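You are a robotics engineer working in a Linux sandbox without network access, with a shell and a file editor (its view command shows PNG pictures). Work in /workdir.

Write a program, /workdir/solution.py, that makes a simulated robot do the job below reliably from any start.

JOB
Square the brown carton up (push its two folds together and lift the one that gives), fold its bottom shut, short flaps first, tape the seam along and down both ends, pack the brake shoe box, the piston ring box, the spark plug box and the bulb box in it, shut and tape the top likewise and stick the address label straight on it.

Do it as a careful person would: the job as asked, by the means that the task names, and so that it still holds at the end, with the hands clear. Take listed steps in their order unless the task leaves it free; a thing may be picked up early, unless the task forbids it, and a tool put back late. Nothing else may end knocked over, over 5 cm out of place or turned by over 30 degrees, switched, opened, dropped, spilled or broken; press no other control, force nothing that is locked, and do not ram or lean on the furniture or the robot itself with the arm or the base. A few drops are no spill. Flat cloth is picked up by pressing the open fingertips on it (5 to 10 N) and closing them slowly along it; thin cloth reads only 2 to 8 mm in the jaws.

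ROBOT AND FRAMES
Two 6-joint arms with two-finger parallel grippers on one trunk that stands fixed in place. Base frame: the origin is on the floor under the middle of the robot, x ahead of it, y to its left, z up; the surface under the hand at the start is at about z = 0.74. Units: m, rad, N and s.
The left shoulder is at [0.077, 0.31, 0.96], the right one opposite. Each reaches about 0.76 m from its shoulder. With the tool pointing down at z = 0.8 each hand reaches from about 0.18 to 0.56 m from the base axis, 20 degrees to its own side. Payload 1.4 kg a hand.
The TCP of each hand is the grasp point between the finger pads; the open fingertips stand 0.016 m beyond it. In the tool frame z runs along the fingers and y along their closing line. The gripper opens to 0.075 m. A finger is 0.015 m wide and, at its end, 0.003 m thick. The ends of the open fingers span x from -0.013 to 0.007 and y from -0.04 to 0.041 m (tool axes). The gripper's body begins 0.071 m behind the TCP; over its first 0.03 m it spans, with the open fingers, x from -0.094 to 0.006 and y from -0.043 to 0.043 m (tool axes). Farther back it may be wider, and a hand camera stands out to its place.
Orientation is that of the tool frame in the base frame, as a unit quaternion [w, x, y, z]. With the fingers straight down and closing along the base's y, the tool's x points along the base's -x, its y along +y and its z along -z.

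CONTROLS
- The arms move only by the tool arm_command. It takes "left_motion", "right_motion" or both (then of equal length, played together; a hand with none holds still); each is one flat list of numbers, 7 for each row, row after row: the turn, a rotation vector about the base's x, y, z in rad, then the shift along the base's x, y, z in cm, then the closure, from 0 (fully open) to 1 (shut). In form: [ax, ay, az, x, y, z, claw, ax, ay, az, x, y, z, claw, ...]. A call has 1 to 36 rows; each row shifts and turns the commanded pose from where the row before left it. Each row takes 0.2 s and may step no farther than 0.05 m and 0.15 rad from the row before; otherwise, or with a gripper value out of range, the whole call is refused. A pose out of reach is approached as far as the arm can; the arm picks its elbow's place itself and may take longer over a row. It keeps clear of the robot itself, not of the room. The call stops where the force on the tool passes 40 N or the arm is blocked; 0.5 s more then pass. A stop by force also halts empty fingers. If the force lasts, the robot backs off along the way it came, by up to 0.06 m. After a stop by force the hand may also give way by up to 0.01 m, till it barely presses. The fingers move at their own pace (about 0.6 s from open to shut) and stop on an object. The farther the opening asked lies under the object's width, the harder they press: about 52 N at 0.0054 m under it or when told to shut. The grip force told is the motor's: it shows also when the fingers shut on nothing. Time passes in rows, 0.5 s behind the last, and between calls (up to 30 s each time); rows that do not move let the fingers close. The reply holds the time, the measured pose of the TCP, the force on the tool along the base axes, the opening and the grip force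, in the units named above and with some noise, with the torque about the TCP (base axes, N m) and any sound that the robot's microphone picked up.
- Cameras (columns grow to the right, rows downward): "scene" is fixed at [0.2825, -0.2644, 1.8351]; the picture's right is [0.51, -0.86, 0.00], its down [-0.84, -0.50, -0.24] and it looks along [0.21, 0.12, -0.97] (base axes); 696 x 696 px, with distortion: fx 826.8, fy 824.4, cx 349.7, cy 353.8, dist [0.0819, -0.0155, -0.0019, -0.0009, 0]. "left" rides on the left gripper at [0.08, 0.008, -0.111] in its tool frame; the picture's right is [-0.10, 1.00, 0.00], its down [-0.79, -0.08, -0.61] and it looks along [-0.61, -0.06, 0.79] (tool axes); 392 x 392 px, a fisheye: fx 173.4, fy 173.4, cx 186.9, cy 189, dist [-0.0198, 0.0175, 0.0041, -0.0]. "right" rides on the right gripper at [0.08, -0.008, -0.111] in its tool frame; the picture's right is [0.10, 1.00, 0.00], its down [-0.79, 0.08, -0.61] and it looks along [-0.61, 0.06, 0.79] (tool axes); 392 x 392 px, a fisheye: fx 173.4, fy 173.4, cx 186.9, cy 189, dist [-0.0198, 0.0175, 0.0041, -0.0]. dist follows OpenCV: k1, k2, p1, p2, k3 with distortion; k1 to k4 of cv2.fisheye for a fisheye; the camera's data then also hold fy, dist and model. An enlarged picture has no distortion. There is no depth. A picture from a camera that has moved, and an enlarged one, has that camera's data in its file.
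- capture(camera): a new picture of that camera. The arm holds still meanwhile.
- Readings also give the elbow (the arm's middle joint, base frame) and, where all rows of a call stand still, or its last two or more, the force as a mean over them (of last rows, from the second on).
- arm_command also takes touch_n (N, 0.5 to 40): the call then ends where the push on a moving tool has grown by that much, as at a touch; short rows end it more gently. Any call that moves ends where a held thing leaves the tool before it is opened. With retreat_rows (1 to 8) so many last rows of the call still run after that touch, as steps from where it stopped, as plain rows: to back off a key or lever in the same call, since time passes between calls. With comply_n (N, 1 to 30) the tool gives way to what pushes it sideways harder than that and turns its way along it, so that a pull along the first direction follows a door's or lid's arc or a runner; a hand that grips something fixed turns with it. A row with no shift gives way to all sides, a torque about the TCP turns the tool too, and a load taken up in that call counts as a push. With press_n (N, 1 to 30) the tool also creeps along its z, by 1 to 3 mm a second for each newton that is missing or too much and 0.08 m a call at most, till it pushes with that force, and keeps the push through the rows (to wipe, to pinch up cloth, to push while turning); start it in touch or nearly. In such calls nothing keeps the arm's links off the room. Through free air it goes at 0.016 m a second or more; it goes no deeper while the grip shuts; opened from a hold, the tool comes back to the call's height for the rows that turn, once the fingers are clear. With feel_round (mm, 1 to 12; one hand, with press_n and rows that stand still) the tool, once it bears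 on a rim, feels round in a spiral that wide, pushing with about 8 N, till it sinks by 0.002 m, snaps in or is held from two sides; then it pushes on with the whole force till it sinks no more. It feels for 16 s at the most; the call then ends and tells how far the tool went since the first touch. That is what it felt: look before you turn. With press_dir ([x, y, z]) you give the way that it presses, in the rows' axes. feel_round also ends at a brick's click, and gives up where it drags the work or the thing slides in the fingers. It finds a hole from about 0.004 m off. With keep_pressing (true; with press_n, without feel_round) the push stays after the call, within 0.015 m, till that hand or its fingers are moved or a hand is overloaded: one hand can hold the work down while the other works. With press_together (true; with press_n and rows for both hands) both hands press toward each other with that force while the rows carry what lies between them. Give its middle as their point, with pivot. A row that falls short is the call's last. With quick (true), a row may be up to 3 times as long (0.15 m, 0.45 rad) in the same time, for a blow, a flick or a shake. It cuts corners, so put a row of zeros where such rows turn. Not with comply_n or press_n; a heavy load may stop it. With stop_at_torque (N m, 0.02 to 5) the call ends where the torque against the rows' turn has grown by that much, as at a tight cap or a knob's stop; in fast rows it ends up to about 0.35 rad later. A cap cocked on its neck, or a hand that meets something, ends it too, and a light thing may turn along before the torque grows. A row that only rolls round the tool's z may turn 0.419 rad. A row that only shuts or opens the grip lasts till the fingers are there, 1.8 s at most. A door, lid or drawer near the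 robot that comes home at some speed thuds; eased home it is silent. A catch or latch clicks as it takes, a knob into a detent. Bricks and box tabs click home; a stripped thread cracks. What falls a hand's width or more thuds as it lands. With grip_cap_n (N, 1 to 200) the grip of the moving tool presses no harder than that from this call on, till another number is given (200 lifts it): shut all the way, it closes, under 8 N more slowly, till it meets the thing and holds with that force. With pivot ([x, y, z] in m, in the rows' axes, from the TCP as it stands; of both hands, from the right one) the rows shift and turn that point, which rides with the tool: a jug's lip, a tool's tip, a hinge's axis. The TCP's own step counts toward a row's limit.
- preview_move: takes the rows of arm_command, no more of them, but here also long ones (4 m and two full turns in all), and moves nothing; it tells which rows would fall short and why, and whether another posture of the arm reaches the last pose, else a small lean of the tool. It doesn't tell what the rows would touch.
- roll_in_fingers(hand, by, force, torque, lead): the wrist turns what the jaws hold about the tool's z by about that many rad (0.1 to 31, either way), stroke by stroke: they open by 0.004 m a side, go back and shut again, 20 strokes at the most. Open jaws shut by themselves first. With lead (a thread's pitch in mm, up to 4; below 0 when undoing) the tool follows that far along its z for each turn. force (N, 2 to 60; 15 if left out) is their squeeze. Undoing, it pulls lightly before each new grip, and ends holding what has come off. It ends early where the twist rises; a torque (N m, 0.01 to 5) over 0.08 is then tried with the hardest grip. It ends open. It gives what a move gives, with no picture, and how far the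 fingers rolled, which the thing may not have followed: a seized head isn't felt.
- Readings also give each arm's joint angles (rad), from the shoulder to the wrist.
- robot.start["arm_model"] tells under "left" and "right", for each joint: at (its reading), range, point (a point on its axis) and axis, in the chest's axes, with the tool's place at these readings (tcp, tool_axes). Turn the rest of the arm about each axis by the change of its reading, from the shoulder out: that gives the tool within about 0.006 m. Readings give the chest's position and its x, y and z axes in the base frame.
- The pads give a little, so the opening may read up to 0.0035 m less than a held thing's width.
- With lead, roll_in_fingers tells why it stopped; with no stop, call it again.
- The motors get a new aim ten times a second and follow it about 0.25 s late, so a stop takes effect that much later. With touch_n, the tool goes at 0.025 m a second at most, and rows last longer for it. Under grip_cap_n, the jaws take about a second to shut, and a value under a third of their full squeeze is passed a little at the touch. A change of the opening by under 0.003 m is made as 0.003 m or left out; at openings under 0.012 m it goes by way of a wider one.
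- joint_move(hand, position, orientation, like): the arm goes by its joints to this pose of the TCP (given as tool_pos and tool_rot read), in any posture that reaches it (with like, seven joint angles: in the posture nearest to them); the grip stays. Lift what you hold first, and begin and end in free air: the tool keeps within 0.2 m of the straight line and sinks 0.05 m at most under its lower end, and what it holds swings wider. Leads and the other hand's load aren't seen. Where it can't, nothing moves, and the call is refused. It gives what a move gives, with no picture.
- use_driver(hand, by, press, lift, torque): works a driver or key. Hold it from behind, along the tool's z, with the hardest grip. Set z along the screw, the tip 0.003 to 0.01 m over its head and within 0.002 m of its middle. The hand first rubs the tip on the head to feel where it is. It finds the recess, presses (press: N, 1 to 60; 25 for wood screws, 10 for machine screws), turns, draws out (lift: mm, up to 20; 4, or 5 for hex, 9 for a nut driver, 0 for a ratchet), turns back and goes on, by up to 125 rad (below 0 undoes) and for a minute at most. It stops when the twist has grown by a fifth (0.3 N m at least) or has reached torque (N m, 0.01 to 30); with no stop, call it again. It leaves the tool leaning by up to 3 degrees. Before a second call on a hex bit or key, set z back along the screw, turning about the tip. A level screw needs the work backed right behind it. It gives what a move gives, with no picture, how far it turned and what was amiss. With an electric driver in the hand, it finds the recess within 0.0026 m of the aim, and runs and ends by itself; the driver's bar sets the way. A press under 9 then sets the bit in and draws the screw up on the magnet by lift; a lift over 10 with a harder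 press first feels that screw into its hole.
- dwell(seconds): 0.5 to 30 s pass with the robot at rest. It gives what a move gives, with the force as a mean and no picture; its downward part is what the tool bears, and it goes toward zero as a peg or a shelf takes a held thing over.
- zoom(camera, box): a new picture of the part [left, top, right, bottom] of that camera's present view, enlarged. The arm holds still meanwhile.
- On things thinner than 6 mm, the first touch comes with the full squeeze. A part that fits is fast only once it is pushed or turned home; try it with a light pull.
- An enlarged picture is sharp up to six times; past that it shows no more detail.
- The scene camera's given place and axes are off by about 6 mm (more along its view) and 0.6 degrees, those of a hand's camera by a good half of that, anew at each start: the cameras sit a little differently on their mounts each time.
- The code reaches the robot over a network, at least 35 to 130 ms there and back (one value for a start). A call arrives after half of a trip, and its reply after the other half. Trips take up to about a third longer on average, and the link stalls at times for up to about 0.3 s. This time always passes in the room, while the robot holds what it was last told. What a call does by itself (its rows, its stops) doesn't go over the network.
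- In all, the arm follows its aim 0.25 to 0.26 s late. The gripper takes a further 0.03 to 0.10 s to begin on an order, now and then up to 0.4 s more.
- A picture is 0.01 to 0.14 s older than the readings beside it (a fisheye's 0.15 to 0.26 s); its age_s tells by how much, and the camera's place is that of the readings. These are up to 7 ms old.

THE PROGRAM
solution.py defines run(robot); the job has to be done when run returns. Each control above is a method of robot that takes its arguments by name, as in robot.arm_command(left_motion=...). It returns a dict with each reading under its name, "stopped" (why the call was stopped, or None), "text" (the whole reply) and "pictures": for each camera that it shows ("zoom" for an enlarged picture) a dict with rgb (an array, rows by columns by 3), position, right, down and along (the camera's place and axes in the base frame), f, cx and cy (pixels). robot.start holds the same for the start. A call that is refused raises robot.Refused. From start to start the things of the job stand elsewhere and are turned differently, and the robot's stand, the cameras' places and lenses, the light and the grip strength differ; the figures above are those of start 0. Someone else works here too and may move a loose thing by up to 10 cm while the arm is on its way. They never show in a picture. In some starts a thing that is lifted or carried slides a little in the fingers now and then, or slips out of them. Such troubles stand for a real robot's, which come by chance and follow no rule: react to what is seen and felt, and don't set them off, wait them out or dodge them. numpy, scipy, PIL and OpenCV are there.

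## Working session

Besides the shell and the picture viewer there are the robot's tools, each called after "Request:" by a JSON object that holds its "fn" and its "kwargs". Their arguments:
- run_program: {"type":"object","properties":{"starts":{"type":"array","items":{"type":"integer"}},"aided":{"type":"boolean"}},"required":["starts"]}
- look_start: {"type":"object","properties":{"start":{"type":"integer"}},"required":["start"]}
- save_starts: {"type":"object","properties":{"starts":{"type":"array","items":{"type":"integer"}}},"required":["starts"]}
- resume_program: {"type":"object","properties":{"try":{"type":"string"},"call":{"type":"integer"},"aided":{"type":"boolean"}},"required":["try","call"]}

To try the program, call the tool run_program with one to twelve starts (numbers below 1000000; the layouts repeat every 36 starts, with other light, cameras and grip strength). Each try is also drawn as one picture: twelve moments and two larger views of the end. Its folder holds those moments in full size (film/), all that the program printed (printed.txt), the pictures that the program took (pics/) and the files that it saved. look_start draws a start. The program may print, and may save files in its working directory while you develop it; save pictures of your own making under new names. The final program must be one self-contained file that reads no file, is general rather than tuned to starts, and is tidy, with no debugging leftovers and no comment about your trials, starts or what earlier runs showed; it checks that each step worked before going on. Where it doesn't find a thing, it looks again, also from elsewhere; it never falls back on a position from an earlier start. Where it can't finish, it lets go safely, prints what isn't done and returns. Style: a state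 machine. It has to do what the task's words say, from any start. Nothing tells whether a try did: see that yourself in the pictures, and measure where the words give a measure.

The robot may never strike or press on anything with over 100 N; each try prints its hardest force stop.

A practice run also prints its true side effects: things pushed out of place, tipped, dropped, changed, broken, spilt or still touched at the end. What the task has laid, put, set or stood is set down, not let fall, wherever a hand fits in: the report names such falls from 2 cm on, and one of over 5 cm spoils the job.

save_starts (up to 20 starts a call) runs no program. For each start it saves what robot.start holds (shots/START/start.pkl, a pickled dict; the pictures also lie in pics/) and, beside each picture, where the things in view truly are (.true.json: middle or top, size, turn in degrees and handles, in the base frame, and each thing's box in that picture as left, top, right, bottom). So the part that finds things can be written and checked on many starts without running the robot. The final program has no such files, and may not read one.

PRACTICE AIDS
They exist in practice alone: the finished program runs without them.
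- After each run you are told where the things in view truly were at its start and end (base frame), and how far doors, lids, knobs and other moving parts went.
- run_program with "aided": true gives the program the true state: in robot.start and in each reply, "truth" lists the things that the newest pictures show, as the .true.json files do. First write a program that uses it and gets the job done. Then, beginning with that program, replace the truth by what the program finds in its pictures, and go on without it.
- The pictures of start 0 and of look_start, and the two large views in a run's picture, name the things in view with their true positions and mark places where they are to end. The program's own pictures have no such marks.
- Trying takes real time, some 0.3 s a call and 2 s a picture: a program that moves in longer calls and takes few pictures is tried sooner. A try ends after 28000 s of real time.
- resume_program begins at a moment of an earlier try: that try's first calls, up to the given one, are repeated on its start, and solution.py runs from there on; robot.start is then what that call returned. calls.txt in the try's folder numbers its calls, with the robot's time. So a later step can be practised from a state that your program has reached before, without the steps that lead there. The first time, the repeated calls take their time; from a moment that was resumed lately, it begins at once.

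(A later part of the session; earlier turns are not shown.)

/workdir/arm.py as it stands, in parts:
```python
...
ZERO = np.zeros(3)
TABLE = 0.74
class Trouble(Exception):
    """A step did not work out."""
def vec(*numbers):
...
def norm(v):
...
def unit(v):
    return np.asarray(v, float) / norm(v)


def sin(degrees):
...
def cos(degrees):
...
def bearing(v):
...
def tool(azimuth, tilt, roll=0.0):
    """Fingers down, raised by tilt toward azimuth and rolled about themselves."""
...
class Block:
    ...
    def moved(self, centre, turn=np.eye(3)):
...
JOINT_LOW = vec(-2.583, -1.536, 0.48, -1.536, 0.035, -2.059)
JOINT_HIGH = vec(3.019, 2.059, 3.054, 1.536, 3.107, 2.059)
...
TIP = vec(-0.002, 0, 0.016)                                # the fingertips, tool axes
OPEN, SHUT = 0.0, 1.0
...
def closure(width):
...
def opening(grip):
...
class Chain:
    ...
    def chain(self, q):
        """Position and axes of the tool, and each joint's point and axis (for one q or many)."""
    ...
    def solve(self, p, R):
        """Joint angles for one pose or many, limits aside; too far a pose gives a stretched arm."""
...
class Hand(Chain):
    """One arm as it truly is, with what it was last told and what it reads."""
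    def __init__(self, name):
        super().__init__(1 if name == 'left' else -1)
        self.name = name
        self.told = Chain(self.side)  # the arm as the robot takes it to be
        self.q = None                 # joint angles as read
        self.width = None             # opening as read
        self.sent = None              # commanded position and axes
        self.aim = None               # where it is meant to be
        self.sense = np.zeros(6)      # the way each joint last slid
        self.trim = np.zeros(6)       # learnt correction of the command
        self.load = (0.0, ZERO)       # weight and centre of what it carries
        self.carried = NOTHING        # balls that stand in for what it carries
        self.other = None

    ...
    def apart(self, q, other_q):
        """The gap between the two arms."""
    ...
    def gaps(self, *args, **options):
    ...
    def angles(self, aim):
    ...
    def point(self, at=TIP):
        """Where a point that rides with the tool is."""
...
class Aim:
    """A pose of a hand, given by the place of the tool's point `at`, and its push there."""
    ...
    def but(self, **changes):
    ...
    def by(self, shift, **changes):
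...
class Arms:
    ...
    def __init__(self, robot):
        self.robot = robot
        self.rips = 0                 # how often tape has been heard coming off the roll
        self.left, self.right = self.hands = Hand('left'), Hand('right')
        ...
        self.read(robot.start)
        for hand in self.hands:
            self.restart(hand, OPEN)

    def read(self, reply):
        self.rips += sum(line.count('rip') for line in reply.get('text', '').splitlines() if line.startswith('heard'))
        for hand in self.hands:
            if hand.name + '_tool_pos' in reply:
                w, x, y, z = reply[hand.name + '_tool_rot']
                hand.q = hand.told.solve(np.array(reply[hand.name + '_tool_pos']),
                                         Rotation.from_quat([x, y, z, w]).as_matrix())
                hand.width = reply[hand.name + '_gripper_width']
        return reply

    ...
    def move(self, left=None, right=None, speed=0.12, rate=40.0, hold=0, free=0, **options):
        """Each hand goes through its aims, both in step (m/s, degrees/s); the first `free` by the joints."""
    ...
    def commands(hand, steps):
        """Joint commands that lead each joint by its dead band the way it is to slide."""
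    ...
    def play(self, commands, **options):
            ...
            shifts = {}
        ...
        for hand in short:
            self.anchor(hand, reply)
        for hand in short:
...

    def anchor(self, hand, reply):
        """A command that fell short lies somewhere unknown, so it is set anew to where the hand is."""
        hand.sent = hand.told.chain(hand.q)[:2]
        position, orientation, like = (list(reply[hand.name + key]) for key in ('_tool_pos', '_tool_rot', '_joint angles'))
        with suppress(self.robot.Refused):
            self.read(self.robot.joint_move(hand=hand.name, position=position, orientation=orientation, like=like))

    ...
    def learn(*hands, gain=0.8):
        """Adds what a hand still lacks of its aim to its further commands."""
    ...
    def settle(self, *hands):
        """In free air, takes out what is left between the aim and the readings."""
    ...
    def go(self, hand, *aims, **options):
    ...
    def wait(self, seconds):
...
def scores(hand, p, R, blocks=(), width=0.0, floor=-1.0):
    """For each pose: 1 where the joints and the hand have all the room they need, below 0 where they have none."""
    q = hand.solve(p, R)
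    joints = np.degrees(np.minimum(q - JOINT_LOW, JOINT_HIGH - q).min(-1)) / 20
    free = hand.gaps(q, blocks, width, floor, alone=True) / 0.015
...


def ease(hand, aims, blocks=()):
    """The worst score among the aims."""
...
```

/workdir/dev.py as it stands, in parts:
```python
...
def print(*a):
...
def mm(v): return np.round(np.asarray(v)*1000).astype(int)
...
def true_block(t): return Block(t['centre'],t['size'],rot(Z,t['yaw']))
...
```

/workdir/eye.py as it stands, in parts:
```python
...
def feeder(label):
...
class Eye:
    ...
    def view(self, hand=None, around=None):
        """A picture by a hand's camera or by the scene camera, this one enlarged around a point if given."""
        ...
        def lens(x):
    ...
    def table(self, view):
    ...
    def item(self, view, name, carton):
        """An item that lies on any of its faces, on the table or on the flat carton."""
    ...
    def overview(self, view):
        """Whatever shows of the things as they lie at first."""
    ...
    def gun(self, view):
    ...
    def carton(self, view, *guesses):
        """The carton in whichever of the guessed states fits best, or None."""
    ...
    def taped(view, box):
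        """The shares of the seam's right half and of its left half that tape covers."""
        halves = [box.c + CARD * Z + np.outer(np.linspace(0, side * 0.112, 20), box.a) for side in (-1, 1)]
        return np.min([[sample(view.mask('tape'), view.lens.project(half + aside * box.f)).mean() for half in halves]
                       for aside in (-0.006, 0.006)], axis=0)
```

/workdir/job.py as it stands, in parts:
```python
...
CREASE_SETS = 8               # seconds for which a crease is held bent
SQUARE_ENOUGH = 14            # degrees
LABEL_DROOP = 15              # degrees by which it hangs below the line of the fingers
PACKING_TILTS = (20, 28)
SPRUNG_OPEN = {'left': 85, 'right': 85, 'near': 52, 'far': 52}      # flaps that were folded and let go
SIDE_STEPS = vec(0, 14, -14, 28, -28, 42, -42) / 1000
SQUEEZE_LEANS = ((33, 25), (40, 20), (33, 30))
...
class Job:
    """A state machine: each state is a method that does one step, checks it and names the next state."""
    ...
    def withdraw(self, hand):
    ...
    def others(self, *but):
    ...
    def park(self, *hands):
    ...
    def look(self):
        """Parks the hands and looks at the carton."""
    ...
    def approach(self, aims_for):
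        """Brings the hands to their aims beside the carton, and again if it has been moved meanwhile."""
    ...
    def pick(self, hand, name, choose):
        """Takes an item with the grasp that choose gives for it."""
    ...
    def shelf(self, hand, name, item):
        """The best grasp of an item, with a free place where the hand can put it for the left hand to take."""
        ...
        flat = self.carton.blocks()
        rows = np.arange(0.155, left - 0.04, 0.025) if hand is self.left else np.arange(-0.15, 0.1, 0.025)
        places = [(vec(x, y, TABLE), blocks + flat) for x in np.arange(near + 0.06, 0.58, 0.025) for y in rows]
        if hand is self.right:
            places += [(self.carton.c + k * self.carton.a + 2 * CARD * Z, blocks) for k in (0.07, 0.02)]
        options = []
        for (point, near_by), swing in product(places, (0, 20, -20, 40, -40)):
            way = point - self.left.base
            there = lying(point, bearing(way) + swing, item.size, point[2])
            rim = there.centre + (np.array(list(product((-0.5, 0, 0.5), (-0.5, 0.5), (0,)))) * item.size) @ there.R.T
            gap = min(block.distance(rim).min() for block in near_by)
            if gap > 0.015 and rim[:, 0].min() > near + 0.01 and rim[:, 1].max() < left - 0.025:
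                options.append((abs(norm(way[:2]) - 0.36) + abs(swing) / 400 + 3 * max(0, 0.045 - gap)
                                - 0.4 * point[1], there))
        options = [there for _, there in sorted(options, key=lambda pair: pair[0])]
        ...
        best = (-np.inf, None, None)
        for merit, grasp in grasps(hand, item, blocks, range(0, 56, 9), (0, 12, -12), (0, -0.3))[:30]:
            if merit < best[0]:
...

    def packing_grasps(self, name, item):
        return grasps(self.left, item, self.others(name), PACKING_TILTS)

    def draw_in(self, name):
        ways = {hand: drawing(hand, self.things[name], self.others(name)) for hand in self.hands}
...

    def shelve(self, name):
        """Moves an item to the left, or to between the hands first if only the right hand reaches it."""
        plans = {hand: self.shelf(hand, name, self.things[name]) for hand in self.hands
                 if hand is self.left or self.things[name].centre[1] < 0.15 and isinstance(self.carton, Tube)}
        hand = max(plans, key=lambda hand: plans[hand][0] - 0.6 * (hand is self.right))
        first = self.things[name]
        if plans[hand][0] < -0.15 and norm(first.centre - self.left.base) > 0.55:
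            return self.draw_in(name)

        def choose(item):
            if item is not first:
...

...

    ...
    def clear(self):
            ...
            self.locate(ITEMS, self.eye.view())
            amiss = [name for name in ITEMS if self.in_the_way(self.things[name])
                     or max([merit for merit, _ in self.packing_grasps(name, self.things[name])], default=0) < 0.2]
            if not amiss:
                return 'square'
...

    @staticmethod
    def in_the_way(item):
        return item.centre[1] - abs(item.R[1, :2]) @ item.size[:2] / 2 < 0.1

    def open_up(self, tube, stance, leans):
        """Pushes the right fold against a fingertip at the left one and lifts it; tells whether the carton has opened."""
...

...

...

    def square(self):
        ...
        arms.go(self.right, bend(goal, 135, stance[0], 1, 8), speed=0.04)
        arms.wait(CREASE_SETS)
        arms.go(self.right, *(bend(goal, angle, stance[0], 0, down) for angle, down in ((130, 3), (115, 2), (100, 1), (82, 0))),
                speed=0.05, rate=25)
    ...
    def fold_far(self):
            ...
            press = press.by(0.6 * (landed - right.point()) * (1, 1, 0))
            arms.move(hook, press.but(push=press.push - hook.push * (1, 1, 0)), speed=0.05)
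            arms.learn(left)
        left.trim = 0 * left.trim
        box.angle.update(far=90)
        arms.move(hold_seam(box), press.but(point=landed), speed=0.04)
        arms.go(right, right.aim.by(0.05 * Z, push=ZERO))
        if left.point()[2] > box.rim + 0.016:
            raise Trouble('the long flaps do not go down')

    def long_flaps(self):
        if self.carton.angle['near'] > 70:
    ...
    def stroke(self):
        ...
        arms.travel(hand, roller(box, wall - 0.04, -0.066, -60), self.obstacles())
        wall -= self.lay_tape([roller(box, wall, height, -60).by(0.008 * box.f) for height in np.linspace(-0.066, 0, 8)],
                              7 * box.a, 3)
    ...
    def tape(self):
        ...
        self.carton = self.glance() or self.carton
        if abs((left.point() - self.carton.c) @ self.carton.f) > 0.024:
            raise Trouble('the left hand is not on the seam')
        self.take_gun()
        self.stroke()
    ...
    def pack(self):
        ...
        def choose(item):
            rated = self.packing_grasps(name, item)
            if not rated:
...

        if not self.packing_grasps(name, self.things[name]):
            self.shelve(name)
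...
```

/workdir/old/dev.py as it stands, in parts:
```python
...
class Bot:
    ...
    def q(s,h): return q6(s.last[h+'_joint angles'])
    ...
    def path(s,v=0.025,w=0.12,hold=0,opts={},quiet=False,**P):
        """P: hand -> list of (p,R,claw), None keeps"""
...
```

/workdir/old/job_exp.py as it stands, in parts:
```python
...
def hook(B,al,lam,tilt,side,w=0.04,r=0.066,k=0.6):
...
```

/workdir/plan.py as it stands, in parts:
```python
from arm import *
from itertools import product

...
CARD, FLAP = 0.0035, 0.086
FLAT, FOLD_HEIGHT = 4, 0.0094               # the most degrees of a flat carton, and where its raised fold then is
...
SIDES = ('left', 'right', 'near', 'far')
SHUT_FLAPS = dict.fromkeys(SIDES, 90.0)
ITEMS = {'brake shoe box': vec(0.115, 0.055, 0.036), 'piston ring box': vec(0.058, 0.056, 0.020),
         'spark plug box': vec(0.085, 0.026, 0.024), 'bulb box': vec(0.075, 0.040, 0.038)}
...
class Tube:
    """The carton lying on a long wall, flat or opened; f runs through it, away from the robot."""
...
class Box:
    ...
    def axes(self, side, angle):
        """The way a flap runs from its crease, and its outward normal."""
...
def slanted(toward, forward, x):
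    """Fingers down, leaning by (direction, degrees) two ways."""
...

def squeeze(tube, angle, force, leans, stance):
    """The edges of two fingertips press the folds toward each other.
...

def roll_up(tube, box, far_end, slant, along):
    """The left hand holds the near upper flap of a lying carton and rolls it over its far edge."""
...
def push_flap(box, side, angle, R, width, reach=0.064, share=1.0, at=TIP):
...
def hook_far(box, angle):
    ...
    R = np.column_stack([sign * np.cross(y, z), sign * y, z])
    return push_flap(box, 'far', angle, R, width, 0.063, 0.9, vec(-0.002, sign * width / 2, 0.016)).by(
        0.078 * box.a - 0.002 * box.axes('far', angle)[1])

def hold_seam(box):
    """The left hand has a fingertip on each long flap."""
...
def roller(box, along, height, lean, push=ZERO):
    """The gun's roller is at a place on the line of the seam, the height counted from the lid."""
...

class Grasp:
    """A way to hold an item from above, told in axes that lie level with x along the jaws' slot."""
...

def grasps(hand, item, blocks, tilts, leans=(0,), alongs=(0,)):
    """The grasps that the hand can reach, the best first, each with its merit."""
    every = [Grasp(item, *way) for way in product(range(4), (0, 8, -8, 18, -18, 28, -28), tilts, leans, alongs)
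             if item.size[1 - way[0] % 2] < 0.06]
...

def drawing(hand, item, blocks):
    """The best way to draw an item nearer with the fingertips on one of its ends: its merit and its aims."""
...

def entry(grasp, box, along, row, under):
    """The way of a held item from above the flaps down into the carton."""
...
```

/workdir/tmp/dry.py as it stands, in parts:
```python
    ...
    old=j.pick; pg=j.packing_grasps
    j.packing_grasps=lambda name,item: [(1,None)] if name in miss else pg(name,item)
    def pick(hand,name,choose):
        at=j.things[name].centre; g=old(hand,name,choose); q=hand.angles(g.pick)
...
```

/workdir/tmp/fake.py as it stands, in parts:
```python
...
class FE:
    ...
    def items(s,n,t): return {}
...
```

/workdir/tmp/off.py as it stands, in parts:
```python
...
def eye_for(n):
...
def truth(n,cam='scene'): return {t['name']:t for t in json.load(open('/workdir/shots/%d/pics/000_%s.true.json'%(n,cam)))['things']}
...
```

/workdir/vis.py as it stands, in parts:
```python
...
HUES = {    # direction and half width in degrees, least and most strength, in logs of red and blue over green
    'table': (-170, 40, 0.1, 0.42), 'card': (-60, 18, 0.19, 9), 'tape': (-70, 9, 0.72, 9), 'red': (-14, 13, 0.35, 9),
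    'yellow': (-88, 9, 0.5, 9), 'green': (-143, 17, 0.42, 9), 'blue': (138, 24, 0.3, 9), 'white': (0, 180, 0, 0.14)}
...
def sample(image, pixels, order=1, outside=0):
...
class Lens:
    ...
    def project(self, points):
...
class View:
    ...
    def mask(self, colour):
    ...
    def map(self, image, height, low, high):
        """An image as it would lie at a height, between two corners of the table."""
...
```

```bash
cd /workdir && mkdir -p bak && cp arm.py plan.py vis.py eye.py job.py bak/ && python3 - <<'E'
import re
def sub(f,a,b,n=1):
    s=open(f).read(); assert s.count(a)>=1,(f,a); open(f,'w').write(s.replace(a,b) if n==0 else s.replace(a,b,n))
# --- arms: anchor from the last reading, elbow margin
sub('arm.py',"""        self.width = None             # opening as read
""","""        self.width = None             # opening as read
        self.reading = None           # position, orientation and joint angles as the robot tells them
""")
sub('arm.py',"""                w, x, y, z = reply[hand.name + '_tool_rot']
                hand.q = hand.told.solve(np.array(reply[hand.name + '_tool_pos']),
                                         Rotation.from_quat([x, y, z, w]).as_matrix())
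""","""                hand.reading = [list(reply[hand.name + key]) for key in ('_tool_pos', '_tool_rot', '_joint angles')]
                position, (w, x, y, z), _ = hand.reading
                hand.q = hand.told.solve(np.array(position), Rotation.from_quat([x, y, z, w]).as_matrix())
""")
sub('arm.py',"self.anchor(hand, reply)","self.anchor(hand)")
sub('arm.py','''    def anchor(self, hand, reply):
        """A command that fell short lies somewhere unknown, so it is set anew to where the hand is."""
        hand.sent = hand.told.chain(hand.q)[:2]
        position, orientation, like = (list(reply[hand.name + key]) for key in ('_tool_pos', '_tool_rot', '_joint angles'))
''','''    def anchor(self, hand):
        """A command that was stopped or fell short lies somewhere unknown, so it is set anew to where the hand is."""
        hand.sent = hand.told.chain(hand.q)[:2]
        position, orientation, like = hand.reading
''')
sub('arm.py',"np.minimum(q - JOINT_LOW, JOINT_HIGH - q).min(-1)) / 20","np.minimum((q - JOINT_LOW) * (1, 1, 0.6, 1, 1, 1), JOINT_HIGH - q).min(-1)) / 20")
sub('job.py',"""                for hand in self.hands:
                    self.withdraw(hand)
""","""                for hand in self.hands:
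                    self.withdraw(hand)
                    self.arms.anchor(hand)
""")
# --- tape test
sub('eye.py',"""        halves = [box.c + CARD * Z + np.outer(np.linspace(0, side * 0.112, 20), box.a) for side in (-1, 1)]
        return np.min([[sample(view.mask('tape'), view.lens.project(half + aside * box.f)).mean() for half in halves]
                       for aside in (-0.006, 0.006)], axis=0)
""","""        seam = box.c + CARD * Z + np.linspace(0, 0.112, 20)[:, None] * np.array([[-box.a], [box.a]])
        near, far, *bare = (sample(view.strength * view.mask('card'), view.lens.project(seam + aside * box.f))
                            for aside in (-0.006, 0.006, -0.065, 0.065))
        return (np.minimum(near, far) > max(0.52, 1.9 * np.median(bare))).mean(1)
""")
sub('vis.py',"'tape': (-70, 9, 0.72, 9), ","")
# --- squeeze: one stance, drag first
s=open('plan.py').read()
a=s.index('def squeeze('); b=s.index('def roll_up(')
s=s[:a]+'''def dragging(hand, tubes, blocks):
    """The aims by which a hand's fingertips take the flat carton with them through these poses."""
    ways = []
    for forward, tilt in product((-0.09, -0.035, 0.035), (10, 25, 40)):
        points = [tube.c + (0.14 * hand.side - 0.06) * tube.a + forward * tube.f + 0.012 * Z for tube in tubes]
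        aims = [Aim(point, tool(bearing(point - hand.base), tilt), SHUT, push=-9 * Z) for point in points]
        ways.append((min(ease(hand, aims + [aims[0].by(0.04 * Z)], blocks), 0.9) - 2 * abs(forward) - tilt / 200, aims))
    return max(ways, key=lambda way: way[0])[1]


def squeeze(tube, angle, force, leans):
    """The edges of two fingertips press the folds toward each other.

    A flat carton gives only if both bear at half the height of a fold, so the hands lean by as much
    as brings their leading edges there when their trailing edges stand on the table."""
    stop, fold = tube.stop(), tube.fold(angle)
    width = (FOLD_HEIGHT - 0.0075 * sin(11)) / sin(leans[1]) - 0.0055 if leans[1] else 0.0
    return (Aim(stop + 0.003 * tube.a, slanted((-tube.a, leans[0]), (tube.f, 6), -tube.f), SHUT,
                push=-0.88 * force * tube.a - (2 + force / 7) * Z),
            Aim(fold + (CARD if tube.angle < FLAT else -0.002) * Z, slanted((tube.a, leans[1]), (tube.f, 11), -tube.f),
                closure(width), force * unit(stop - fold) - 1.5 * Z * (angle < FLAT), TIP + (width / 2 + 0.003) * Y))


def beside_folds(tube, leans):
    return [aim.by(0.02 * side * tube.a + 0.06 * Z) for aim, side in zip(squeeze(tube, tube.angle, 0, leans), (1, -1))]


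def bend(tube, angle, sideways, down):
    """The back of the right hand's finger bears on the risen fold."""
    lean = np.interp(angle, (60, 90, 115), (0, -24, -46))
    corner = tube.fold(angle) - 0.003 * (sin(angle) * tube.a + cos(angle) * Z)
    return Aim(corner, slanted((tube.a, lean), (tube.f, 11), -tube.f), SHUT, sideways * tube.a - down * Z,
               vec(-0.002, 0.0045, 0.005))


'''+s[b:]
a=s.index('def drawing('); b=s.index('def entry(')
s=s[:a]+s[b:]
s=s.replace('def grasps(hand, item, blocks, tilts, leans=(0,), alongs=(0,)):','def grasps(hand, item, blocks, tilts, skews=SKEWS[:7], leans=(0,), alongs=(0,)):')
s=s.replace("product(range(4), (0, 8, -8, 18, -18, 28, -28), tilts, leans, alongs)","product(range(4), skews, tilts, leans, alongs)")
s=s.replace("class Grasp:","SKEWS = (0, 8, -8, 18, -18, 28, -28, 40, -40, 50, -50)      # that the jaws take out as they close\n\n\nclass Grasp:")
s=s.replace("""    return push_flap(box, 'far', angle, R, width, 0.063, 0.9, vec(-0.002, sign * width / 2, 0.016)).by(
        0.078 * box.a - 0.002 * box.axes('far', angle)[1])""","""    reach, share = (np.interp(angle, (12, 30, 60), values) for values in ((0.063, 0.062, 0.046), (1.3, 1.05, 0.8)))
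    return push_flap(box, 'far', angle, R, width, reach, share, vec(-0.002, sign * width / 2, 0.016)).by(
        0.078 * box.a - 0.002 * box.axes('far', angle)[1])""")
open('plan.py','w').write(s)

s=open('job.py').read()
a=s.index('    def draw_in('); b=s.index('    def shelve(')
s=s[:a]+s[b:]
s=s.replace("""        plans = {hand: self.shelf(hand, name, self.things[name]) for hand in self.hands
                 if hand is self.left or self.things[name].centre[1] < 0.15 and isinstance(self.carton, Tube)}
        hand = max(plans, key=lambda hand: plans[hand][0] - 0.6 * (hand is self.right))
        first = self.things[name]
        if plans[hand][0] < -0.15 and norm(first.centre - self.left.base) > 0.55:
            return self.draw_in(name)
""","""        first = self.things[name]
        plans = {hand: self.shelf(hand, name, first) for hand in self.hands
                 if hand is self.left or first.centre[1] < 0.15 and isinstance(self.carton, Tube)}
        hand = max(plans, key=lambda hand: plans[hand][0] - 0.6 * (hand is self.right))
""")
s=s.replace("""        rows = np.arange(0.155, left - 0.04, 0.025) if hand is self.left else np.arange(-0.15, 0.1, 0.025)
        places = [(vec(x, y, TABLE), blocks + flat) for x in np.arange(near + 0.06, 0.58, 0.025) for y in rows]""",
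"""        rows = np.arange(0.13, left - 0.03, 0.0125) if hand is self.left else np.arange(-0.15, 0.1, 0.025)
        places = [(vec(x, y, TABLE), blocks + flat) for x in np.arange(near + 0.045, 0.58, 0.02) for y in rows]""")
s=s.replace("""            if gap > 0.015 and rim[:, 0].min() > near + 0.01 and rim[:, 1].max() < left - 0.025:
                options.append((abs(norm(way[:2]) - 0.36) + abs(swing) / 400 + 3 * max(0, 0.045 - gap)
                                - 0.4 * point[1], there))""","""            margin = min(rim[:, 0].min() - near, left - 0.01 - rim[:, 1].max())
            if gap > 0.012 and margin > 0 and (hand is self.right or rim[:, 1].min() > ROOM + 0.008):
                options.append((abs(norm(way[:2]) - 0.36) + abs(swing) / 400 + 3 * max(0, 0.04 - gap)
                                + 4 * max(0, 0.02 - margin) - 0.4 * point[1], there))""")
s=s.replace("grasps(hand, item, blocks, range(0, 56, 9), (0, 12, -12), (0, -0.3))[:30]","grasps(hand, item, blocks, (0, 9, 18, 27, 36, 44, 50), SKEWS, (0, 12, -12), (0, -0.28, -0.38))[:30]")
s=s.replace("@ item.size[:2] / 2 < 0.1\n","@ item.size[:2] / 2 < ROOM\n")
s=s.replace("PACKING_TILTS = (20, 28)\n","PACKING_TILTS = (20, 28)\nROOM = 0.1                    # the carton needs the table up to this y\n")
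s=s.replace("SIDE_STEPS = vec(0, 14, -14, 28, -28, 42, -42)","SIDE_STEPS = vec(0, -14, 14, -28, 28, -42, 42)")
s=s.replace("roller(box, wall, height, -60).by(0.008 * box.f)","roller(box, wall, height, -60).by(0.004 * box.f)")
a=s.index('    def open_up('); b=s.index('        arms.wait(CREASE_SETS)\n        arms.go(self.right, *(bend')
s=s[:a]+'''    def bring_near(self):
        """Drags the flat carton to where both hands get at its folds with ease."""
        def merit(tube):
            aims = zip(beside_folds(tube, SQUEEZE_LEANS[0]), squeeze(tube, tube.angle, 0, SQUEEZE_LEANS[0]), squeeze(tube, 60, 0, (58, 0)))
            return min(ease(hand, [*its, its[1].by(0.025 * hand.side * tube.a)], self.others()) for hand, its in zip(self.hands, aims))

        def way(tube):
            return [dragging(hand, [tube.moved(tube.c + k * (goal.c - tube.c), tube.yaw + k * (goal.yaw - tube.yaw))
                                    for k in np.linspace(0, 1, 4)], self.others()) for hand in self.hands]

        for _ in range(3):
            if self.carton.angle > 8 or merit(self.carton) > 0.95 and self.carton.c[0] > 0.34:
                return
            goal = max((self.carton.moved((max(x, self.eye.edges[0] + 0.08), y), -3)
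                        for x, y in product((0.39, 0.42, 0.45), (-0.19, -0.16, -0.13, -0.1))),
                       key=lambda tube: min(merit(tube), 1.1) - 0.3 * norm(tube.c - vec(0.43, -0.17, TABLE)))
            paths = way(self.approach(lambda tube: [aims[0].by(0.04 * Z) for aims in way(tube)]))
            self.arms.move(*([aims[0].but(push=ZERO), aims[0]] for aims in paths), speed=0.05)
            self.guesses = [goal]
            self.arms.move(*([aim.but(push=aim.push + 3 * unit(aim.point - last.point)) for last, aim in zip(aims, aims[1:])]
                             for aims in paths), speed=0.06)
            self.arms.move(*([aims[-1], aims[-1].but(push=ZERO), aims[-1].by(0.05 * Z, push=ZERO)] for aims in paths))
            self.look()

    def open_up(self, tube, leans):
        """Pushes the right fold against a fingertip at the left one and lifts it; tells whether the carton has opened."""
        arms, first = self.arms, max(6, tube.angle)

        def press(*steps, **options):
            pairs = [squeeze(tube, angle, force, leans) for angle, force in steps]
            arms.move(*map(list, zip(*pairs)), **{'speed': 0.04, **options})
            return norm(self.left.point() - self.right.point())

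        left, right = squeeze(tube, tube.angle, 0, leans)
        arms.move(left.by(0.015 * Z, push=ZERO), right.by(0.015 * Z - 0.022 * tube.a, push=ZERO))
        arms.settle(*self.hands)
        arms.move(left, right.by(-0.022 * tube.a), speed=0.03, hold=1)
        arms.go(self.right, right.but(push=right.push + 5 * tube.a), speed=0.025)
        press((tube.angle, 9), speed=0.025, hold=1)
        if tube.angle > 25:
            return True
        before = press((first, 9), hold=1)
        press((first, 15), hold=2)
        press((first, 23), hold=2)
        press((first + 16, 18), speed=0.02)
        if before - press((first + 28, 10), hold=1) > 0.009 and norm(self.left.point() - left.point) < 0.018:
            return True
        press((first + 20, 8), (tube.angle, 6), (tube.angle, 0))
        arms.move(left.by(0.02 * Z, push=ZERO), right.by(0.02 * Z - 0.02 * tube.a, push=ZERO), speed=0.05)
        return False

    def square(self):
        """Opens the carton between two fingertips, carries it to its place and bends it on till it stays open."""
        if abs(self.look().angle - 90) <= SQUARE_ENOUGH:
            return 'stand'
        self.bring_near()
        arms, leans = self.arms, SQUEEZE_LEANS[self.setbacks % len(SQUEEZE_LEANS)]
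        goal = Tube((np.clip(self.eye.edges[0] + 0.12, 0.44, 0.47), -0.2), 0, 70)
        tube = self.approach(lambda tube: beside_folds(tube, leans))
        tube = tube.moved(tube.c + 0.005 * tube.a, tube.yaw)
        if not self.open_up(tube, leans):
            raise Trouble('the carton does not open')
        left, right = squeeze(tube, 60, 8, (58, 0))
        left_end, right_end = squeeze(goal, 60, 8, (58, 0))
        self.guesses = [Tube(tube.c, tube.yaw, 50), goal, Tube(goal.c, 0, 10), Tube(goal.c, 0, 120)]
        arms.move(left, right, speed=0.06, rate=20)
        arms.move([aim.by(0.012 * Z, push=aim.push * (1, 1, 0) + 2 * Z) for aim in (left, left_end)] + [left_end],
                  [right.by(0.012 * Z), right_end.by(0.012 * Z), right_end], speed=0.06, rate=20)

        arms.go(self.right, *(bend(goal, angle, 2.5, down) for angle, down in ((75, 2), (90, 3), (105, 4), (115, 5))),
                speed=0.06, rate=25)
        arms.go(self.right, bend(goal, 115, 1, 6))
        arms.go(self.left, left_end.by(0.01 * goal.a + 0.005 * Z, push=ZERO), left_end.by(0.16 * goal.a + 0.1 * Z, push=ZERO))
        arms.go(self.right, bend(goal, 135, 1, 8), speed=0.04)
'''+s[b:]
s=s.replace("bend(goal, angle, stance[0], 0, down)","bend(goal, angle, 0, down)")
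s=s.replace("""            arms.move(hook, press.but(push=press.push - hook.push * (1, 1, 0)), speed=0.05)
            arms.learn(left)
        left.trim = 0 * left.trim
""","""            arms.move(hook, press.but(push=press.push - hook.push * (1, 1, 0)), speed=0.05)
            left.trim = left.trim * (0.4 if angle > 40 else 1)
            arms.learn(left, gain=0.6)
        left.trim = 0 * left.trim
""")
s=s.replace("""        arms.move(hold_seam(box), press.but(point=landed), speed=0.04)
        arms.go(right, right.aim.by(0.05 * Z, push=ZERO))
        if left.point()[2] > box.rim + 0.016:
            raise Trouble('the long flaps do not go down')
""","""        arms.move(hold_seam(box), press.but(point=landed), speed=0.04)
        astray = abs((left.point() - box.c - right.point() + landed) @ box.f)
        arms.go(right, right.aim.by(0.05 * Z, push=ZERO))
        if astray > 0.028 or left.point()[2] > box.rim + 0.016:
            raise Trouble('the left hand does not hold both long flaps down')
""")
s=s.replace("""        if abs((left.point() - self.carton.c) @ self.carton.f) > 0.024:
            raise Trouble('the left hand is not on the seam')
""","")
open('job.py','w').write(s)
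E
./b.sh && python3 und.py x; grep -n "stance" job.py plan.py | head; (timeout 500 python3 tmp/dry.py 6 1 15 18 22 29 4 > tmp/dry1.txt 2>&1 &  timeout 500 python3 tmp/dry.py 23 26 3 33 35 0 20 > tmp/dry2.txt 2>&1; wait); cat tmp/dry1.txt tmp/dry2.txt
```

```text
undefined set()
unused {'true_block', 'first_state', 'SHUT_FLAPS', 'persistent_load', 'persistent_id', 'true_label'}
job.py:157:            gap = min(self.things[name].distance(vec(*xy, self.things[name].centre[2])) for name in ('label', 'feeder'))
job.py:225:            gap = min(block.distance(rim).min() for block in near_by)
job.py:252:                 if hand is self.left or first.centre[1] < 0.15 and isinstance(self.carton, Tube)}
job.py:532:        if not isinstance(self.look(), Box):
job.py:536:        if isinstance(self.carton, Tube):
job.py:751:        if isinstance(self.carton, Tube):
job.py:773:        if not isinstance(self.look(), Tube):
job.py:778:        if isinstance(self.carton, Tube):
6 [25 30] 13s l spark[43 9] m37; l brake[35 -10] m31; l piston[50 -2] m35; TROUBLE the spark plug box is out of reach [array([423, 255])]
1 [26 35] 12s l brake[38 4] m41; l piston[53 2] m31; TROUBLE the spark plug box is out of reach [array([728, -3])]
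15 [20 35] 15s l bulb[28 3] m49; l brake[46 -4] m31; l spark[62 -3] m17
18 [31 35] 10s l spark[46 5] m42; l bulb[67 -1] m23
22 [25 30] 10s l spark[29 -5] m41; l piston[42 6] m38; l brake[40 -7] m41; TROUBLE the spark plug box is out of reach [array([423, 255])]
29 [31 30] 19s l brake[38 5] m38; l bulb[54 12] m33; l spark[47 -10] m31; r piston[66 -7] m22; l piston[37 5] m56
4 [25 30] 11s l brake[37 7] m43; l spark[33 -5] m36; r bulb[64 -13] m28; l bulb[34 7] m48
23 [20 30] 19s l bulb[28 11] m55; l brake[23 -8] m49; l piston[40 3] m45; l spark[54 -9] m20
26 [20 30] 17s l spark[35 13] m53; l piston[33 -3] m38; l bulb[44 6] m42; l brake[47 -8] m33; TROUBLE the spark plug box is out of reach [array([411, 255])]
3 [20 30] 15s l bulb[26 5] m54; l spark[35 4] m43; l brake[47 16] m29; r piston[60 -17] m29; l piston[31 5] m49
33 [20 30] 19s l brake[28 3] m24; l piston[42 7] m64; l spark[35 -9] m31; r bulb[56 -8] m32; l bulb[30 5] m63
35 [20 30] 22s l brake[33 9] m53; l piston[45 5] m16; l spark[53 -7] m33; r bulb[62 -8] m32; l bulb[31 5] m62
0 [31 39] 8s l spark[46 5] m42; l bulb[62 0] m28
20 [25 40] 8s l brake[31 6] m51; l bulb[63 -5] m20
```

```bash
cd /workdir && python3 - <<'E'
s=open('job.py').read()
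s=s.replace("""        if hand is self.right:
            options = [there for there in options if norm(there.centre - hand.base) < 0.55][:60]
            options = [there for there in options if grasps(self.left, there, blocks + flat, (10, 25))]
        options = options[:40]
""","""        if hand is self.right:
            options = [there for there in options if norm(there.centre - hand.base) < 0.55]
            options = (there for there in options if grasps(self.left, there, blocks + flat, (10, 25)))
        else:
            names = [name] + [other for other in ITEMS if other != name and self.ready(other, self.things)]
            options = (there for there in options[:200] if all(self.ready(other, {**self.things, name: there}) for other in names))
        options = list(islice(options, 25))
""")
s=s.replace("""    def packing_grasps(self, name, item):
        return grasps(self.left, item, self.others(name), PACKING_TILTS)
""","""    def packing_grasps(self, name, things):
        gone = list(ITEMS)[:list(ITEMS).index(name) + 1]
        return grasps(self.left, things[name], [block for other, block in things.items() if other not in gone], PACKING_TILTS)

    def ready(self, name, things):
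        \"\"\"Whether an item lies out of the carton's way, and so that the left hand can take it when its turn comes.\"\"\"
        item = things.get(name)
        return (item is not None and item.centre[1] - abs(item.R[1, :2]) @ item.size[:2] / 2 > ROOM
                and any(merit > 0.2 for merit, _ in self.packing_grasps(name, things)))
""")
s=s.replace("""            amiss = [name for name in ITEMS if self.in_the_way(self.things[name])
                     or max([merit for merit, _ in self.packing_grasps(name, self.things[name])], default=0) < 0.2]
""","""            amiss = [name for name in ITEMS if not self.ready(name, self.things)]
""")
s=s.replace("""    @staticmethod
    def in_the_way(item):
        return item.centre[1] - abs(item.R[1, :2]) @ item.size[:2] / 2 < ROOM

""","")
s=s.replace("rated = self.packing_grasps(name, item)","rated = self.packing_grasps(name, {**self.things, name: item})")
s=s.replace("if not self.packing_grasps(name, self.things[name]):","if not self.packing_grasps(name, self.things):")
open('job.py','w').write(s)
s=open('plan.py').read()
s=s.replace("from itertools import product","from itertools import islice, product").replace("SHUT_FLAPS = dict.fromkeys(SIDES, 90.0)\n","")
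open('plan.py','w').write(s)
s=open('tmp/dry.py').read()
s=s.replace("    j.packing_grasps=lambda name,item: [(1,None)] if name in miss else pg(name,item)\n","    j.packing_grasps=lambda name,item: [(1,None)] if name in miss else pg(name,item)\n")
open('tmp/dry.py','w').write(s)
E
cat > tmp/t29.py <<'E'
import sys; sys.path.insert(0,'/workdir/tmp')
from off import *
L,R=Hand('left'),Hand('right'); L.other,R.other=R,L
item=true_block(truth(1)['spark plug box'])
for h in (L,R):
  res=[]
  for way in product(range(4),SKEWS,(44,50,54,58),(0,12,-12,25,-25),(-0.28,-0.38,-0.44)):
    if item.size[1-way[0]%2]>0.06: continue
    g=Grasp(item,*way); q=h.angles(g.pick)
    if g.fits: res.append((float(scores(h,g.pick.point,g.pick.R,[],opening(g.grip),TABLE-0.012)),way,q[2].round(2),mm(h.gaps(q,[],opening(g.grip),TABLE,alone=True))))
  for r in sorted(res,key=lambda r:-r[0])[:5]: print(h.name,r)
E
python3 tmp/t29.py; (timeout 500 python3 tmp/dry.py 6 22 26 29 4 > tmp/dry1.txt 2>&1 &  timeout 500 python3 tmp/dry.py 23 3 33 35 10 > tmp/dry2.txt 2>&1; wait); cat tmp/dry1.txt tmp/dry2.txt
```

```text
left (-0.4328474552163807, (0, 28, 44, 0, -0.28), np.float64(0.24), np.int64(2))
left (-0.4328474552163807, (0, 28, 44, 0, -0.38), np.float64(0.24), np.int64(2))
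left (-0.4328474552163807, (0, 28, 44, 0, -0.44), np.float64(0.24), np.int64(2))
left (-0.4328474552163807, (0, 28, 50, 0, -0.28), np.float64(0.24), np.int64(5))
left (-0.4328474552163807, (0, 28, 50, 0, -0.38), np.float64(0.24), np.int64(5))
right (0.2767941803958713, (2, -8, 54, 0, -0.44), np.float64(0.63), np.int64(-2))
right (0.21494252088957974, (2, -18, 54, 0, -0.44), np.float64(0.6), np.int64(-2))
right (0.1975257624627516, (2, 0, 54, 0, -0.44), np.float64(0.59), np.int64(-2))
right (0.06603376130715144, (2, -8, 54, 0, -0.38), np.float64(0.52), np.int64(-2))
right (0.008346512990140699, (2, -8, 58, 0, -0.44), np.float64(0.81), np.int64(-12))
6 [25 30] 17s l spark[43 9] m37; l brake[35 -10] m31; l piston[50 -2] m35; l bulb[59 -4] m33
22 [25 30] 18s l spark[29 -5] m41; l piston[42 6] m38; l brake[40 -7] m41; r bulb[65 -7] m29; l bulb[34 7] m47
26 [20 30] 16s l spark[35 13] m53; l piston[33 -3] m38; l bulb[44 6] m42; l brake[47 -8] m33
29 [31 30] 20s l brake[38 5] m38; l bulb[54 12] m33; l spark[47 -10] m31; r piston[66 -7] m22; l piston[37 5] m56
4 [25 30] 12s l brake[37 7] m43; l spark[33 -5] m36; r bulb[64 -13] m28; l bulb[34 7] m48
23 [20 30] 19s l bulb[28 11] m55; l brake[23 -8] m49; l piston[40 3] m45; l spark[54 -9] m20
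3 [20 30] 18s l bulb[26 5] m54; l spark[35 4] m43; l brake[47 16] m29; r piston[60 -17] m29; l piston[31 5] m49
33 [20 30] 20s l brake[28 3] m24; l piston[42 7] m64; l spark[35 -9] m31; r bulb[56 -8] m32; l bulb[30 5] m63
35 [20 30] 22s l brake[33 9] m53; l piston[45 5] m16; l spark[53 -7] m33; r bulb[62 -8] m32; l bulb[31 5] m62
10 [20 35] 18s l brake[27 11] m51; l bulb[38 -4] m42; r spark[55 -5] m37; l spark[33 7] m63
```

```bash
cd /workdir && sed -i 's/(0, 9, 18, 27, 36, 44, 50), SKEWS, (0, 12, -12), (0, -0.28, -0.38))/(0, 9, 18, 27, 36, 44, 50, 54), SKEWS, (0, 12, -12), (0, -0.3, -0.44))/' job.py && cat > tmp/t30.py <<'E'
import sys; sys.path.insert(0,'/workdir/tmp')
from off import *
for n in map(int,sys.argv[1:]):
    e=eye_for(n); A=e.arms; T=truth(n); notes=[]; t0=time.time()
    def play(commands,**o):
        for h,c in commands.items(): h.q=h.angles(h.aim); h.width=opening(h.aim.grip)
        if all(h.aim.push[2]<-5 for h in A.hands): notes.append('ease %s apart %.0f'%([round(ease(h,[h.aim],j.others()),2) for h in A.hands],1000*A.left.apart(A.left.q,A.right.q)))
    A.play=play; A.wait=lambda t:None
    j=Job(A,e); view=e.view(); f=e.overview(view); j.carton=f.pop('carton',None); g=e.gun(view)
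    if not j.carton or abs(j.carton.yaw)>40: print(n,'no carton'); continue
    j.things={k:v for k,v in f.items() if k not in ITEMS}
    if g: j.things['gun']=g
    if 'label' in f: j.things['feeder']=feeder(f['label'])
    j.park(); j.glance=lambda: j.guesses[0] if j.guesses else j.carton; c0=j.carton
    try: j.bring_near()
    except Trouble as x: notes.append('TROUBLE %s'%x)
    print(n,mm(c0.c[:2]),'%.0f'%c0.yaw,'->',mm(j.carton.c[:2]) if j.carton is not c0 else '', 'gun' if g else '','; '.join(notes),'%.0fs'%(time.time()-t0),flush=True)
E
(timeout 550 python3 tmp/t30.py $(seq 0 17) > tmp/dry1.txt 2>&1 &  timeout 550 python3 tmp/t30.py $(seq 18 35) > tmp/dry2.txt 2>&1; wait); cat tmp/dry1.txt tmp/dry2.txt; python3 tmp/dry.py 1
```

```text
0 [ 458 -176] 20 -> [ 394 -130] gun ease [1.07, 1.09] apart 171; ease [1.1, 1.1] apart 167 3s
1 [ 433 -254] 1 -> [ 390 -130] gun ease [1.08, 1.1] apart 193; ease [1.1, 1.1] apart 190 4s
2 [ 515 -164] -26 -> [ 392 -130] gun ease [1.07, 1.1] apart 166; ease [1.1, 1.1] apart 190 3s
3 [ 395 -181] 3 ->  gun  3s
4 [ 462 -230] -2 -> [ 390 -130]  ease [1.08, 1.1] apart 195; ease [1.1, 1.1] apart 190 3s
Traceback (most recent call last):
  File "/workdir/tmp/t30.py", line 15, in <module>
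    try: j.bring_near()
         ~~~~~~~~~~~~^^
  File "/workdir/job.py", line 449, in bring_near
    self.arms.move(*([aim.but(push=aim.push + 3 * unit(aim.point - last.point)) for last, aim in zip(aims, aims[1:])]
    ~~~~~~~~~~~~~~^^^^^^^^^^^^^^^^^^^^^^^^^^^^^^^^^^^^^^^^^^^^^^^^^^^^^^^^^^^^^^^^^^^^^^^^^^^^^^^^^^^^^^^^^^^^^^^^^^^
  File "/workdir/arm.py", line 343, in move
    count = max(self.rows_for(a, b, speed, rate) for a, b in legs.values())
  File "/workdir/arm.py", line 343, in <genexpr>
    count = max(self.rows_for(a, b, speed, rate) for a, b in legs.values())
                ~~~~~~~~~~~~~^^^^^^^^^^^^^^^^^^^
  File "/workdir/arm.py", line 360, in rows_for
    return max(1, int(np.ceil(seconds / 0.2 - 1e-6)))
                  ~~~^^^^^^^^^^^^^^^^^^^^^^^^^^^^^^^
ValueError: cannot convert float NaN to integer
18 [ 443 -170] 21 -> [ 398 -130] gun ease [1.08, 1.09] apart 170; ease [1.1, 1.1] apart 167 4s
19 [ 499 -164] -19 -> [ 390 -130] gun ease [1.09, 1.1] apart 173; ease [1.1, 1.1] apart 190 3s
20 [ 457 -161] -0 -> [ 420 -100] gun ease [1.08, 1.1] apart 169; ease [1.1, 1.1] apart 165 3s
21 [ 338 -173] 21 -> [ 390 -130] gun ease [1.07, 1.1] apart 135; ease [1.07, 1.1] apart 139 4s
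22 [ 431 -275] -0 -> [ 390 -130] gun ease [1.07, 1.1] apart 190; ease [1.1, 1.1] apart 190 4s
Traceback (most recent call last):
  File "/workdir/tmp/t30.py", line 15, in <module>
    try: j.bring_near()
         ~~~~~~~~~~~~^^
  File "/workdir/job.py", line 449, in bring_near
    self.arms.move(*([aim.but(push=aim.push + 3 * unit(aim.point - last.point)) for last, aim in zip(aims, aims[1:])]
    ~~~~~~~~~~~~~~^^^^^^^^^^^^^^^^^^^^^^^^^^^^^^^^^^^^^^^^^^^^^^^^^^^^^^^^^^^^^^^^^^^^^^^^^^^^^^^^^^^^^^^^^^^^^^^^^^^
  File "/workdir/arm.py", line 343, in move
    count = max(self.rows_for(a, b, speed, rate) for a, b in legs.values())
  File "/workdir/arm.py", line 343, in <genexpr>
    count = max(self.rows_for(a, b, speed, rate) for a, b in legs.values())
                ~~~~~~~~~~~~~^^^^^^^^^^^^^^^^^^^
  File "/workdir/arm.py", line 360, in rows_for
    return max(1, int(np.ceil(seconds / 0.2 - 1e-6)))
                  ~~~^^^^^^^^^^^^^^^^^^^^^^^^^^^^^^^
ValueError: cannot convert float NaN to integer
1 [26 35] 20s l brake[38 4] m41; l piston[53 2] m31; r spark[72 -1] m9; l spark[34 7] m48
```

```bash
cd /workdir && python3 - <<'E'
s=open('job.py').read()
s=s.replace("""            if self.carton.angle > 8 or merit(self.carton) > 0.95 and self.carton.c[0] > 0.34:
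                return
            goal = max((self.carton.moved((max(x, self.eye.edges[0] + 0.08), y), -3)
                        for x, y in product((0.39, 0.42, 0.45), (-0.19, -0.16, -0.13, -0.1))),
                       key=lambda tube: min(merit(tube), 1.1) - 0.3 * norm(tube.c - vec(0.43, -0.17, TABLE)))
""","""            goal = max((self.carton.moved((max(x, self.eye.edges[0] + 0.08), y), -3)
                        for x, y in product((0.37, 0.4, 0.43), (-0.19, -0.16, -0.13, -0.1))),
                       key=lambda tube: merit(tube) - 0.8 * norm(tube.c - vec(0.42, -0.17, TABLE)))
            if self.carton.angle > 8 or self.carton.c[0] > 0.335 and merit(self.carton) > min(0.95, merit(goal) - 0.1):
                return
""")
open('job.py','w').write(s)
s=open('arm.py').read()
s=s.replace("return np.asarray(v, float) / norm(v)","return np.asarray(v, float) / (norm(v) or 1)")
open('arm.py','w').write(s)
E
(timeout 550 python3 tmp/t30.py $(seq 0 17) > tmp/dry1.txt 2>&1 &  timeout 550 python3 tmp/t30.py $(seq 18 35) > tmp/dry2.txt 2>&1; wait); cat tmp/dry1.txt tmp/dry2.txt | cut -c1-130; cat exp_full.py
```

```text
0 [ 458 -176] 20 -> [ 400 -160] gun ease [1.07, 1.09] apart 171; ease [1.1, 1.1] apart 169 3s
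1 [ 433 -254] 1 -> [ 400 -160] gun ease [1.08, 1.1] apart 193; ease [1.1, 1.1] apart 192 4s
2 [ 515 -164] -26 -> [ 400 -160] gun ease [1.07, 1.1] apart 166; ease [1.1, 1.1] apart 192 4s
3 [ 395 -181] 3 ->  gun  3s
4 [ 462 -230] -2 -> [ 400 -160]  ease [1.08, 1.1] apart 195; ease [1.1, 1.1] apart 192 3s
5 [ 422 -185] 17 -> [ 400 -100] gun ease [1.08, 1.1] apart 171; ease [1.1, 1.1] apart 165 3s
6 [ 378 -298] 18 -> [ 400 -160] gun ease [1.07, 1.1] apart 133; ease [1.1, 1.1] apart 192 5s
7 [ 508 -100] 5 -> [ 444 -130] gun ease [1.08, 1.09] apart 168; ease [1.09, 1.1] apart 166 4s
8 [ 322 -137] 4 -> [ 430 -100] gun ease [1.1, 1.0] apart 139; ease [1.07, 1.1] apart 138 5s
9 [403 -81] 8 ->  gun  4s
10 [ 403 -210] 1 -> [ 400 -160]  ease [1.07, 1.1] apart 173; ease [1.1, 1.1] apart 169 3s
11 [ 413 -182] 9 -> [ 400 -160]  ease [1.08, 1.1] apart 174; ease [1.1, 1.1] apart 169 3s
12 [ 499 -122] -0 -> [ 430 -100] gun ease [1.07, 1.1] apart 166; ease [1.1, 1.1] apart 165 4s
13 [ 361 -215] -4 ->    3s
14 [ 512 -120] 16 -> [ 384 -190] gun ease [1.07, 1.06] apart 173; ease [1.09, 1.1] apart 171 3s
15 [ 306 -218] 17 -> [ 370 -130] gun ease [1.05, 1.1] apart 104; ease [1.08, 1.1] apart 139 4s
16 [ 435 -164] 2 -> [ 400 -160]  ease [1.08, 1.1] apart 171; ease [1.1, 1.1] apart 169 2s
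17 [ 387 -131] 10 -> [ 430 -100] gun ease [1.08, 1.1] apart 140; ease [1.07, 1.1] apart 138 3s
18 [ 443 -170] 21 -> [ 400 -160] gun ease [1.08, 1.09] apart 170; ease [1.1, 1.1] apart 169 4s
19 [ 499 -164] -19 -> [ 400 -160] gun ease [1.09, 1.1] apart 173; ease [1.1, 1.1] apart 192 3s
20 [ 457 -161] -0 -> [ 370 -130] gun ease [1.08, 1.1] apart 169; ease [1.1, 1.1] apart 168 4s
21 [ 338 -173] 21 -> [ 400 -160] gun ease [1.07, 1.1] apart 135; ease [1.05, 1.1] apart 140 4s
22 [ 431 -275] -0 -> [ 400 -160] gun ease [1.07, 1.1] apart 190; ease [1.1, 1.1] apart 192 3s
23 [ 354 -272] -0 -> [ 370 -130] gun ease [1.05, 1.1] apart 150; ease [1.1, 1.1] apart 168 3s
24 [ 479 -217] -2 -> [ 400 -160] gun ease [1.08, 1.1] apart 193; ease [1.1, 1.1] apart 192 4s
25 [ 388 -227] -1 -> [ 400 -160] gun ease [1.07, 1.1] apart 174; ease [1.1, 1.1] apart 169 4s
26 [ 379 -277] 28 -> [ 400 -160]  ease [1.08, 1.1] apart 124; ease [1.1, 1.1] apart 192 4s
27 no carton
28 [ 424 -241] -10 -> [ 400 -130] gun ease [1.09, 1.1] apart 191; ease [1.1, 1.1] apart 189 4s
29 [ 495 -264] 0 -> [ 400 -160] gun ease [1.01, 1.09] apart 195; ease [1.1, 1.1] apart 192 4s
30 [ 357 -173] 1 ->    2s
31 [ 363 -136] 16 -> [ 400 -160]  ease [1.08, 1.1] apart 140; ease [1.05, 1.1] apart 140 3s
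32 [ 434 -266] 5 -> [ 400 -160]  ease [1.07, 1.1] apart 188; ease [1.1, 1.1] apart 192 3s
33 [ 440 -287] 3 -> [ 370 -130]  ease [1.06, 1.1] apart 184; ease [1.1, 1.1] apart 191 3s
34 [ 346 -132] 0 -> [ 370 -100] gun ease [1.09, 1.09] apart 139; ease [1.1, 1.1] apart 137 3s
35 [ 406 -265] 0 -> [ 400 -160] gun ease [1.08, 1.1] apart 190; ease [1.1, 1.1] apart 192 4s
def run(robot):
    b,j=start(robot); steps(b,j,until=None,most=4,loud=())
```

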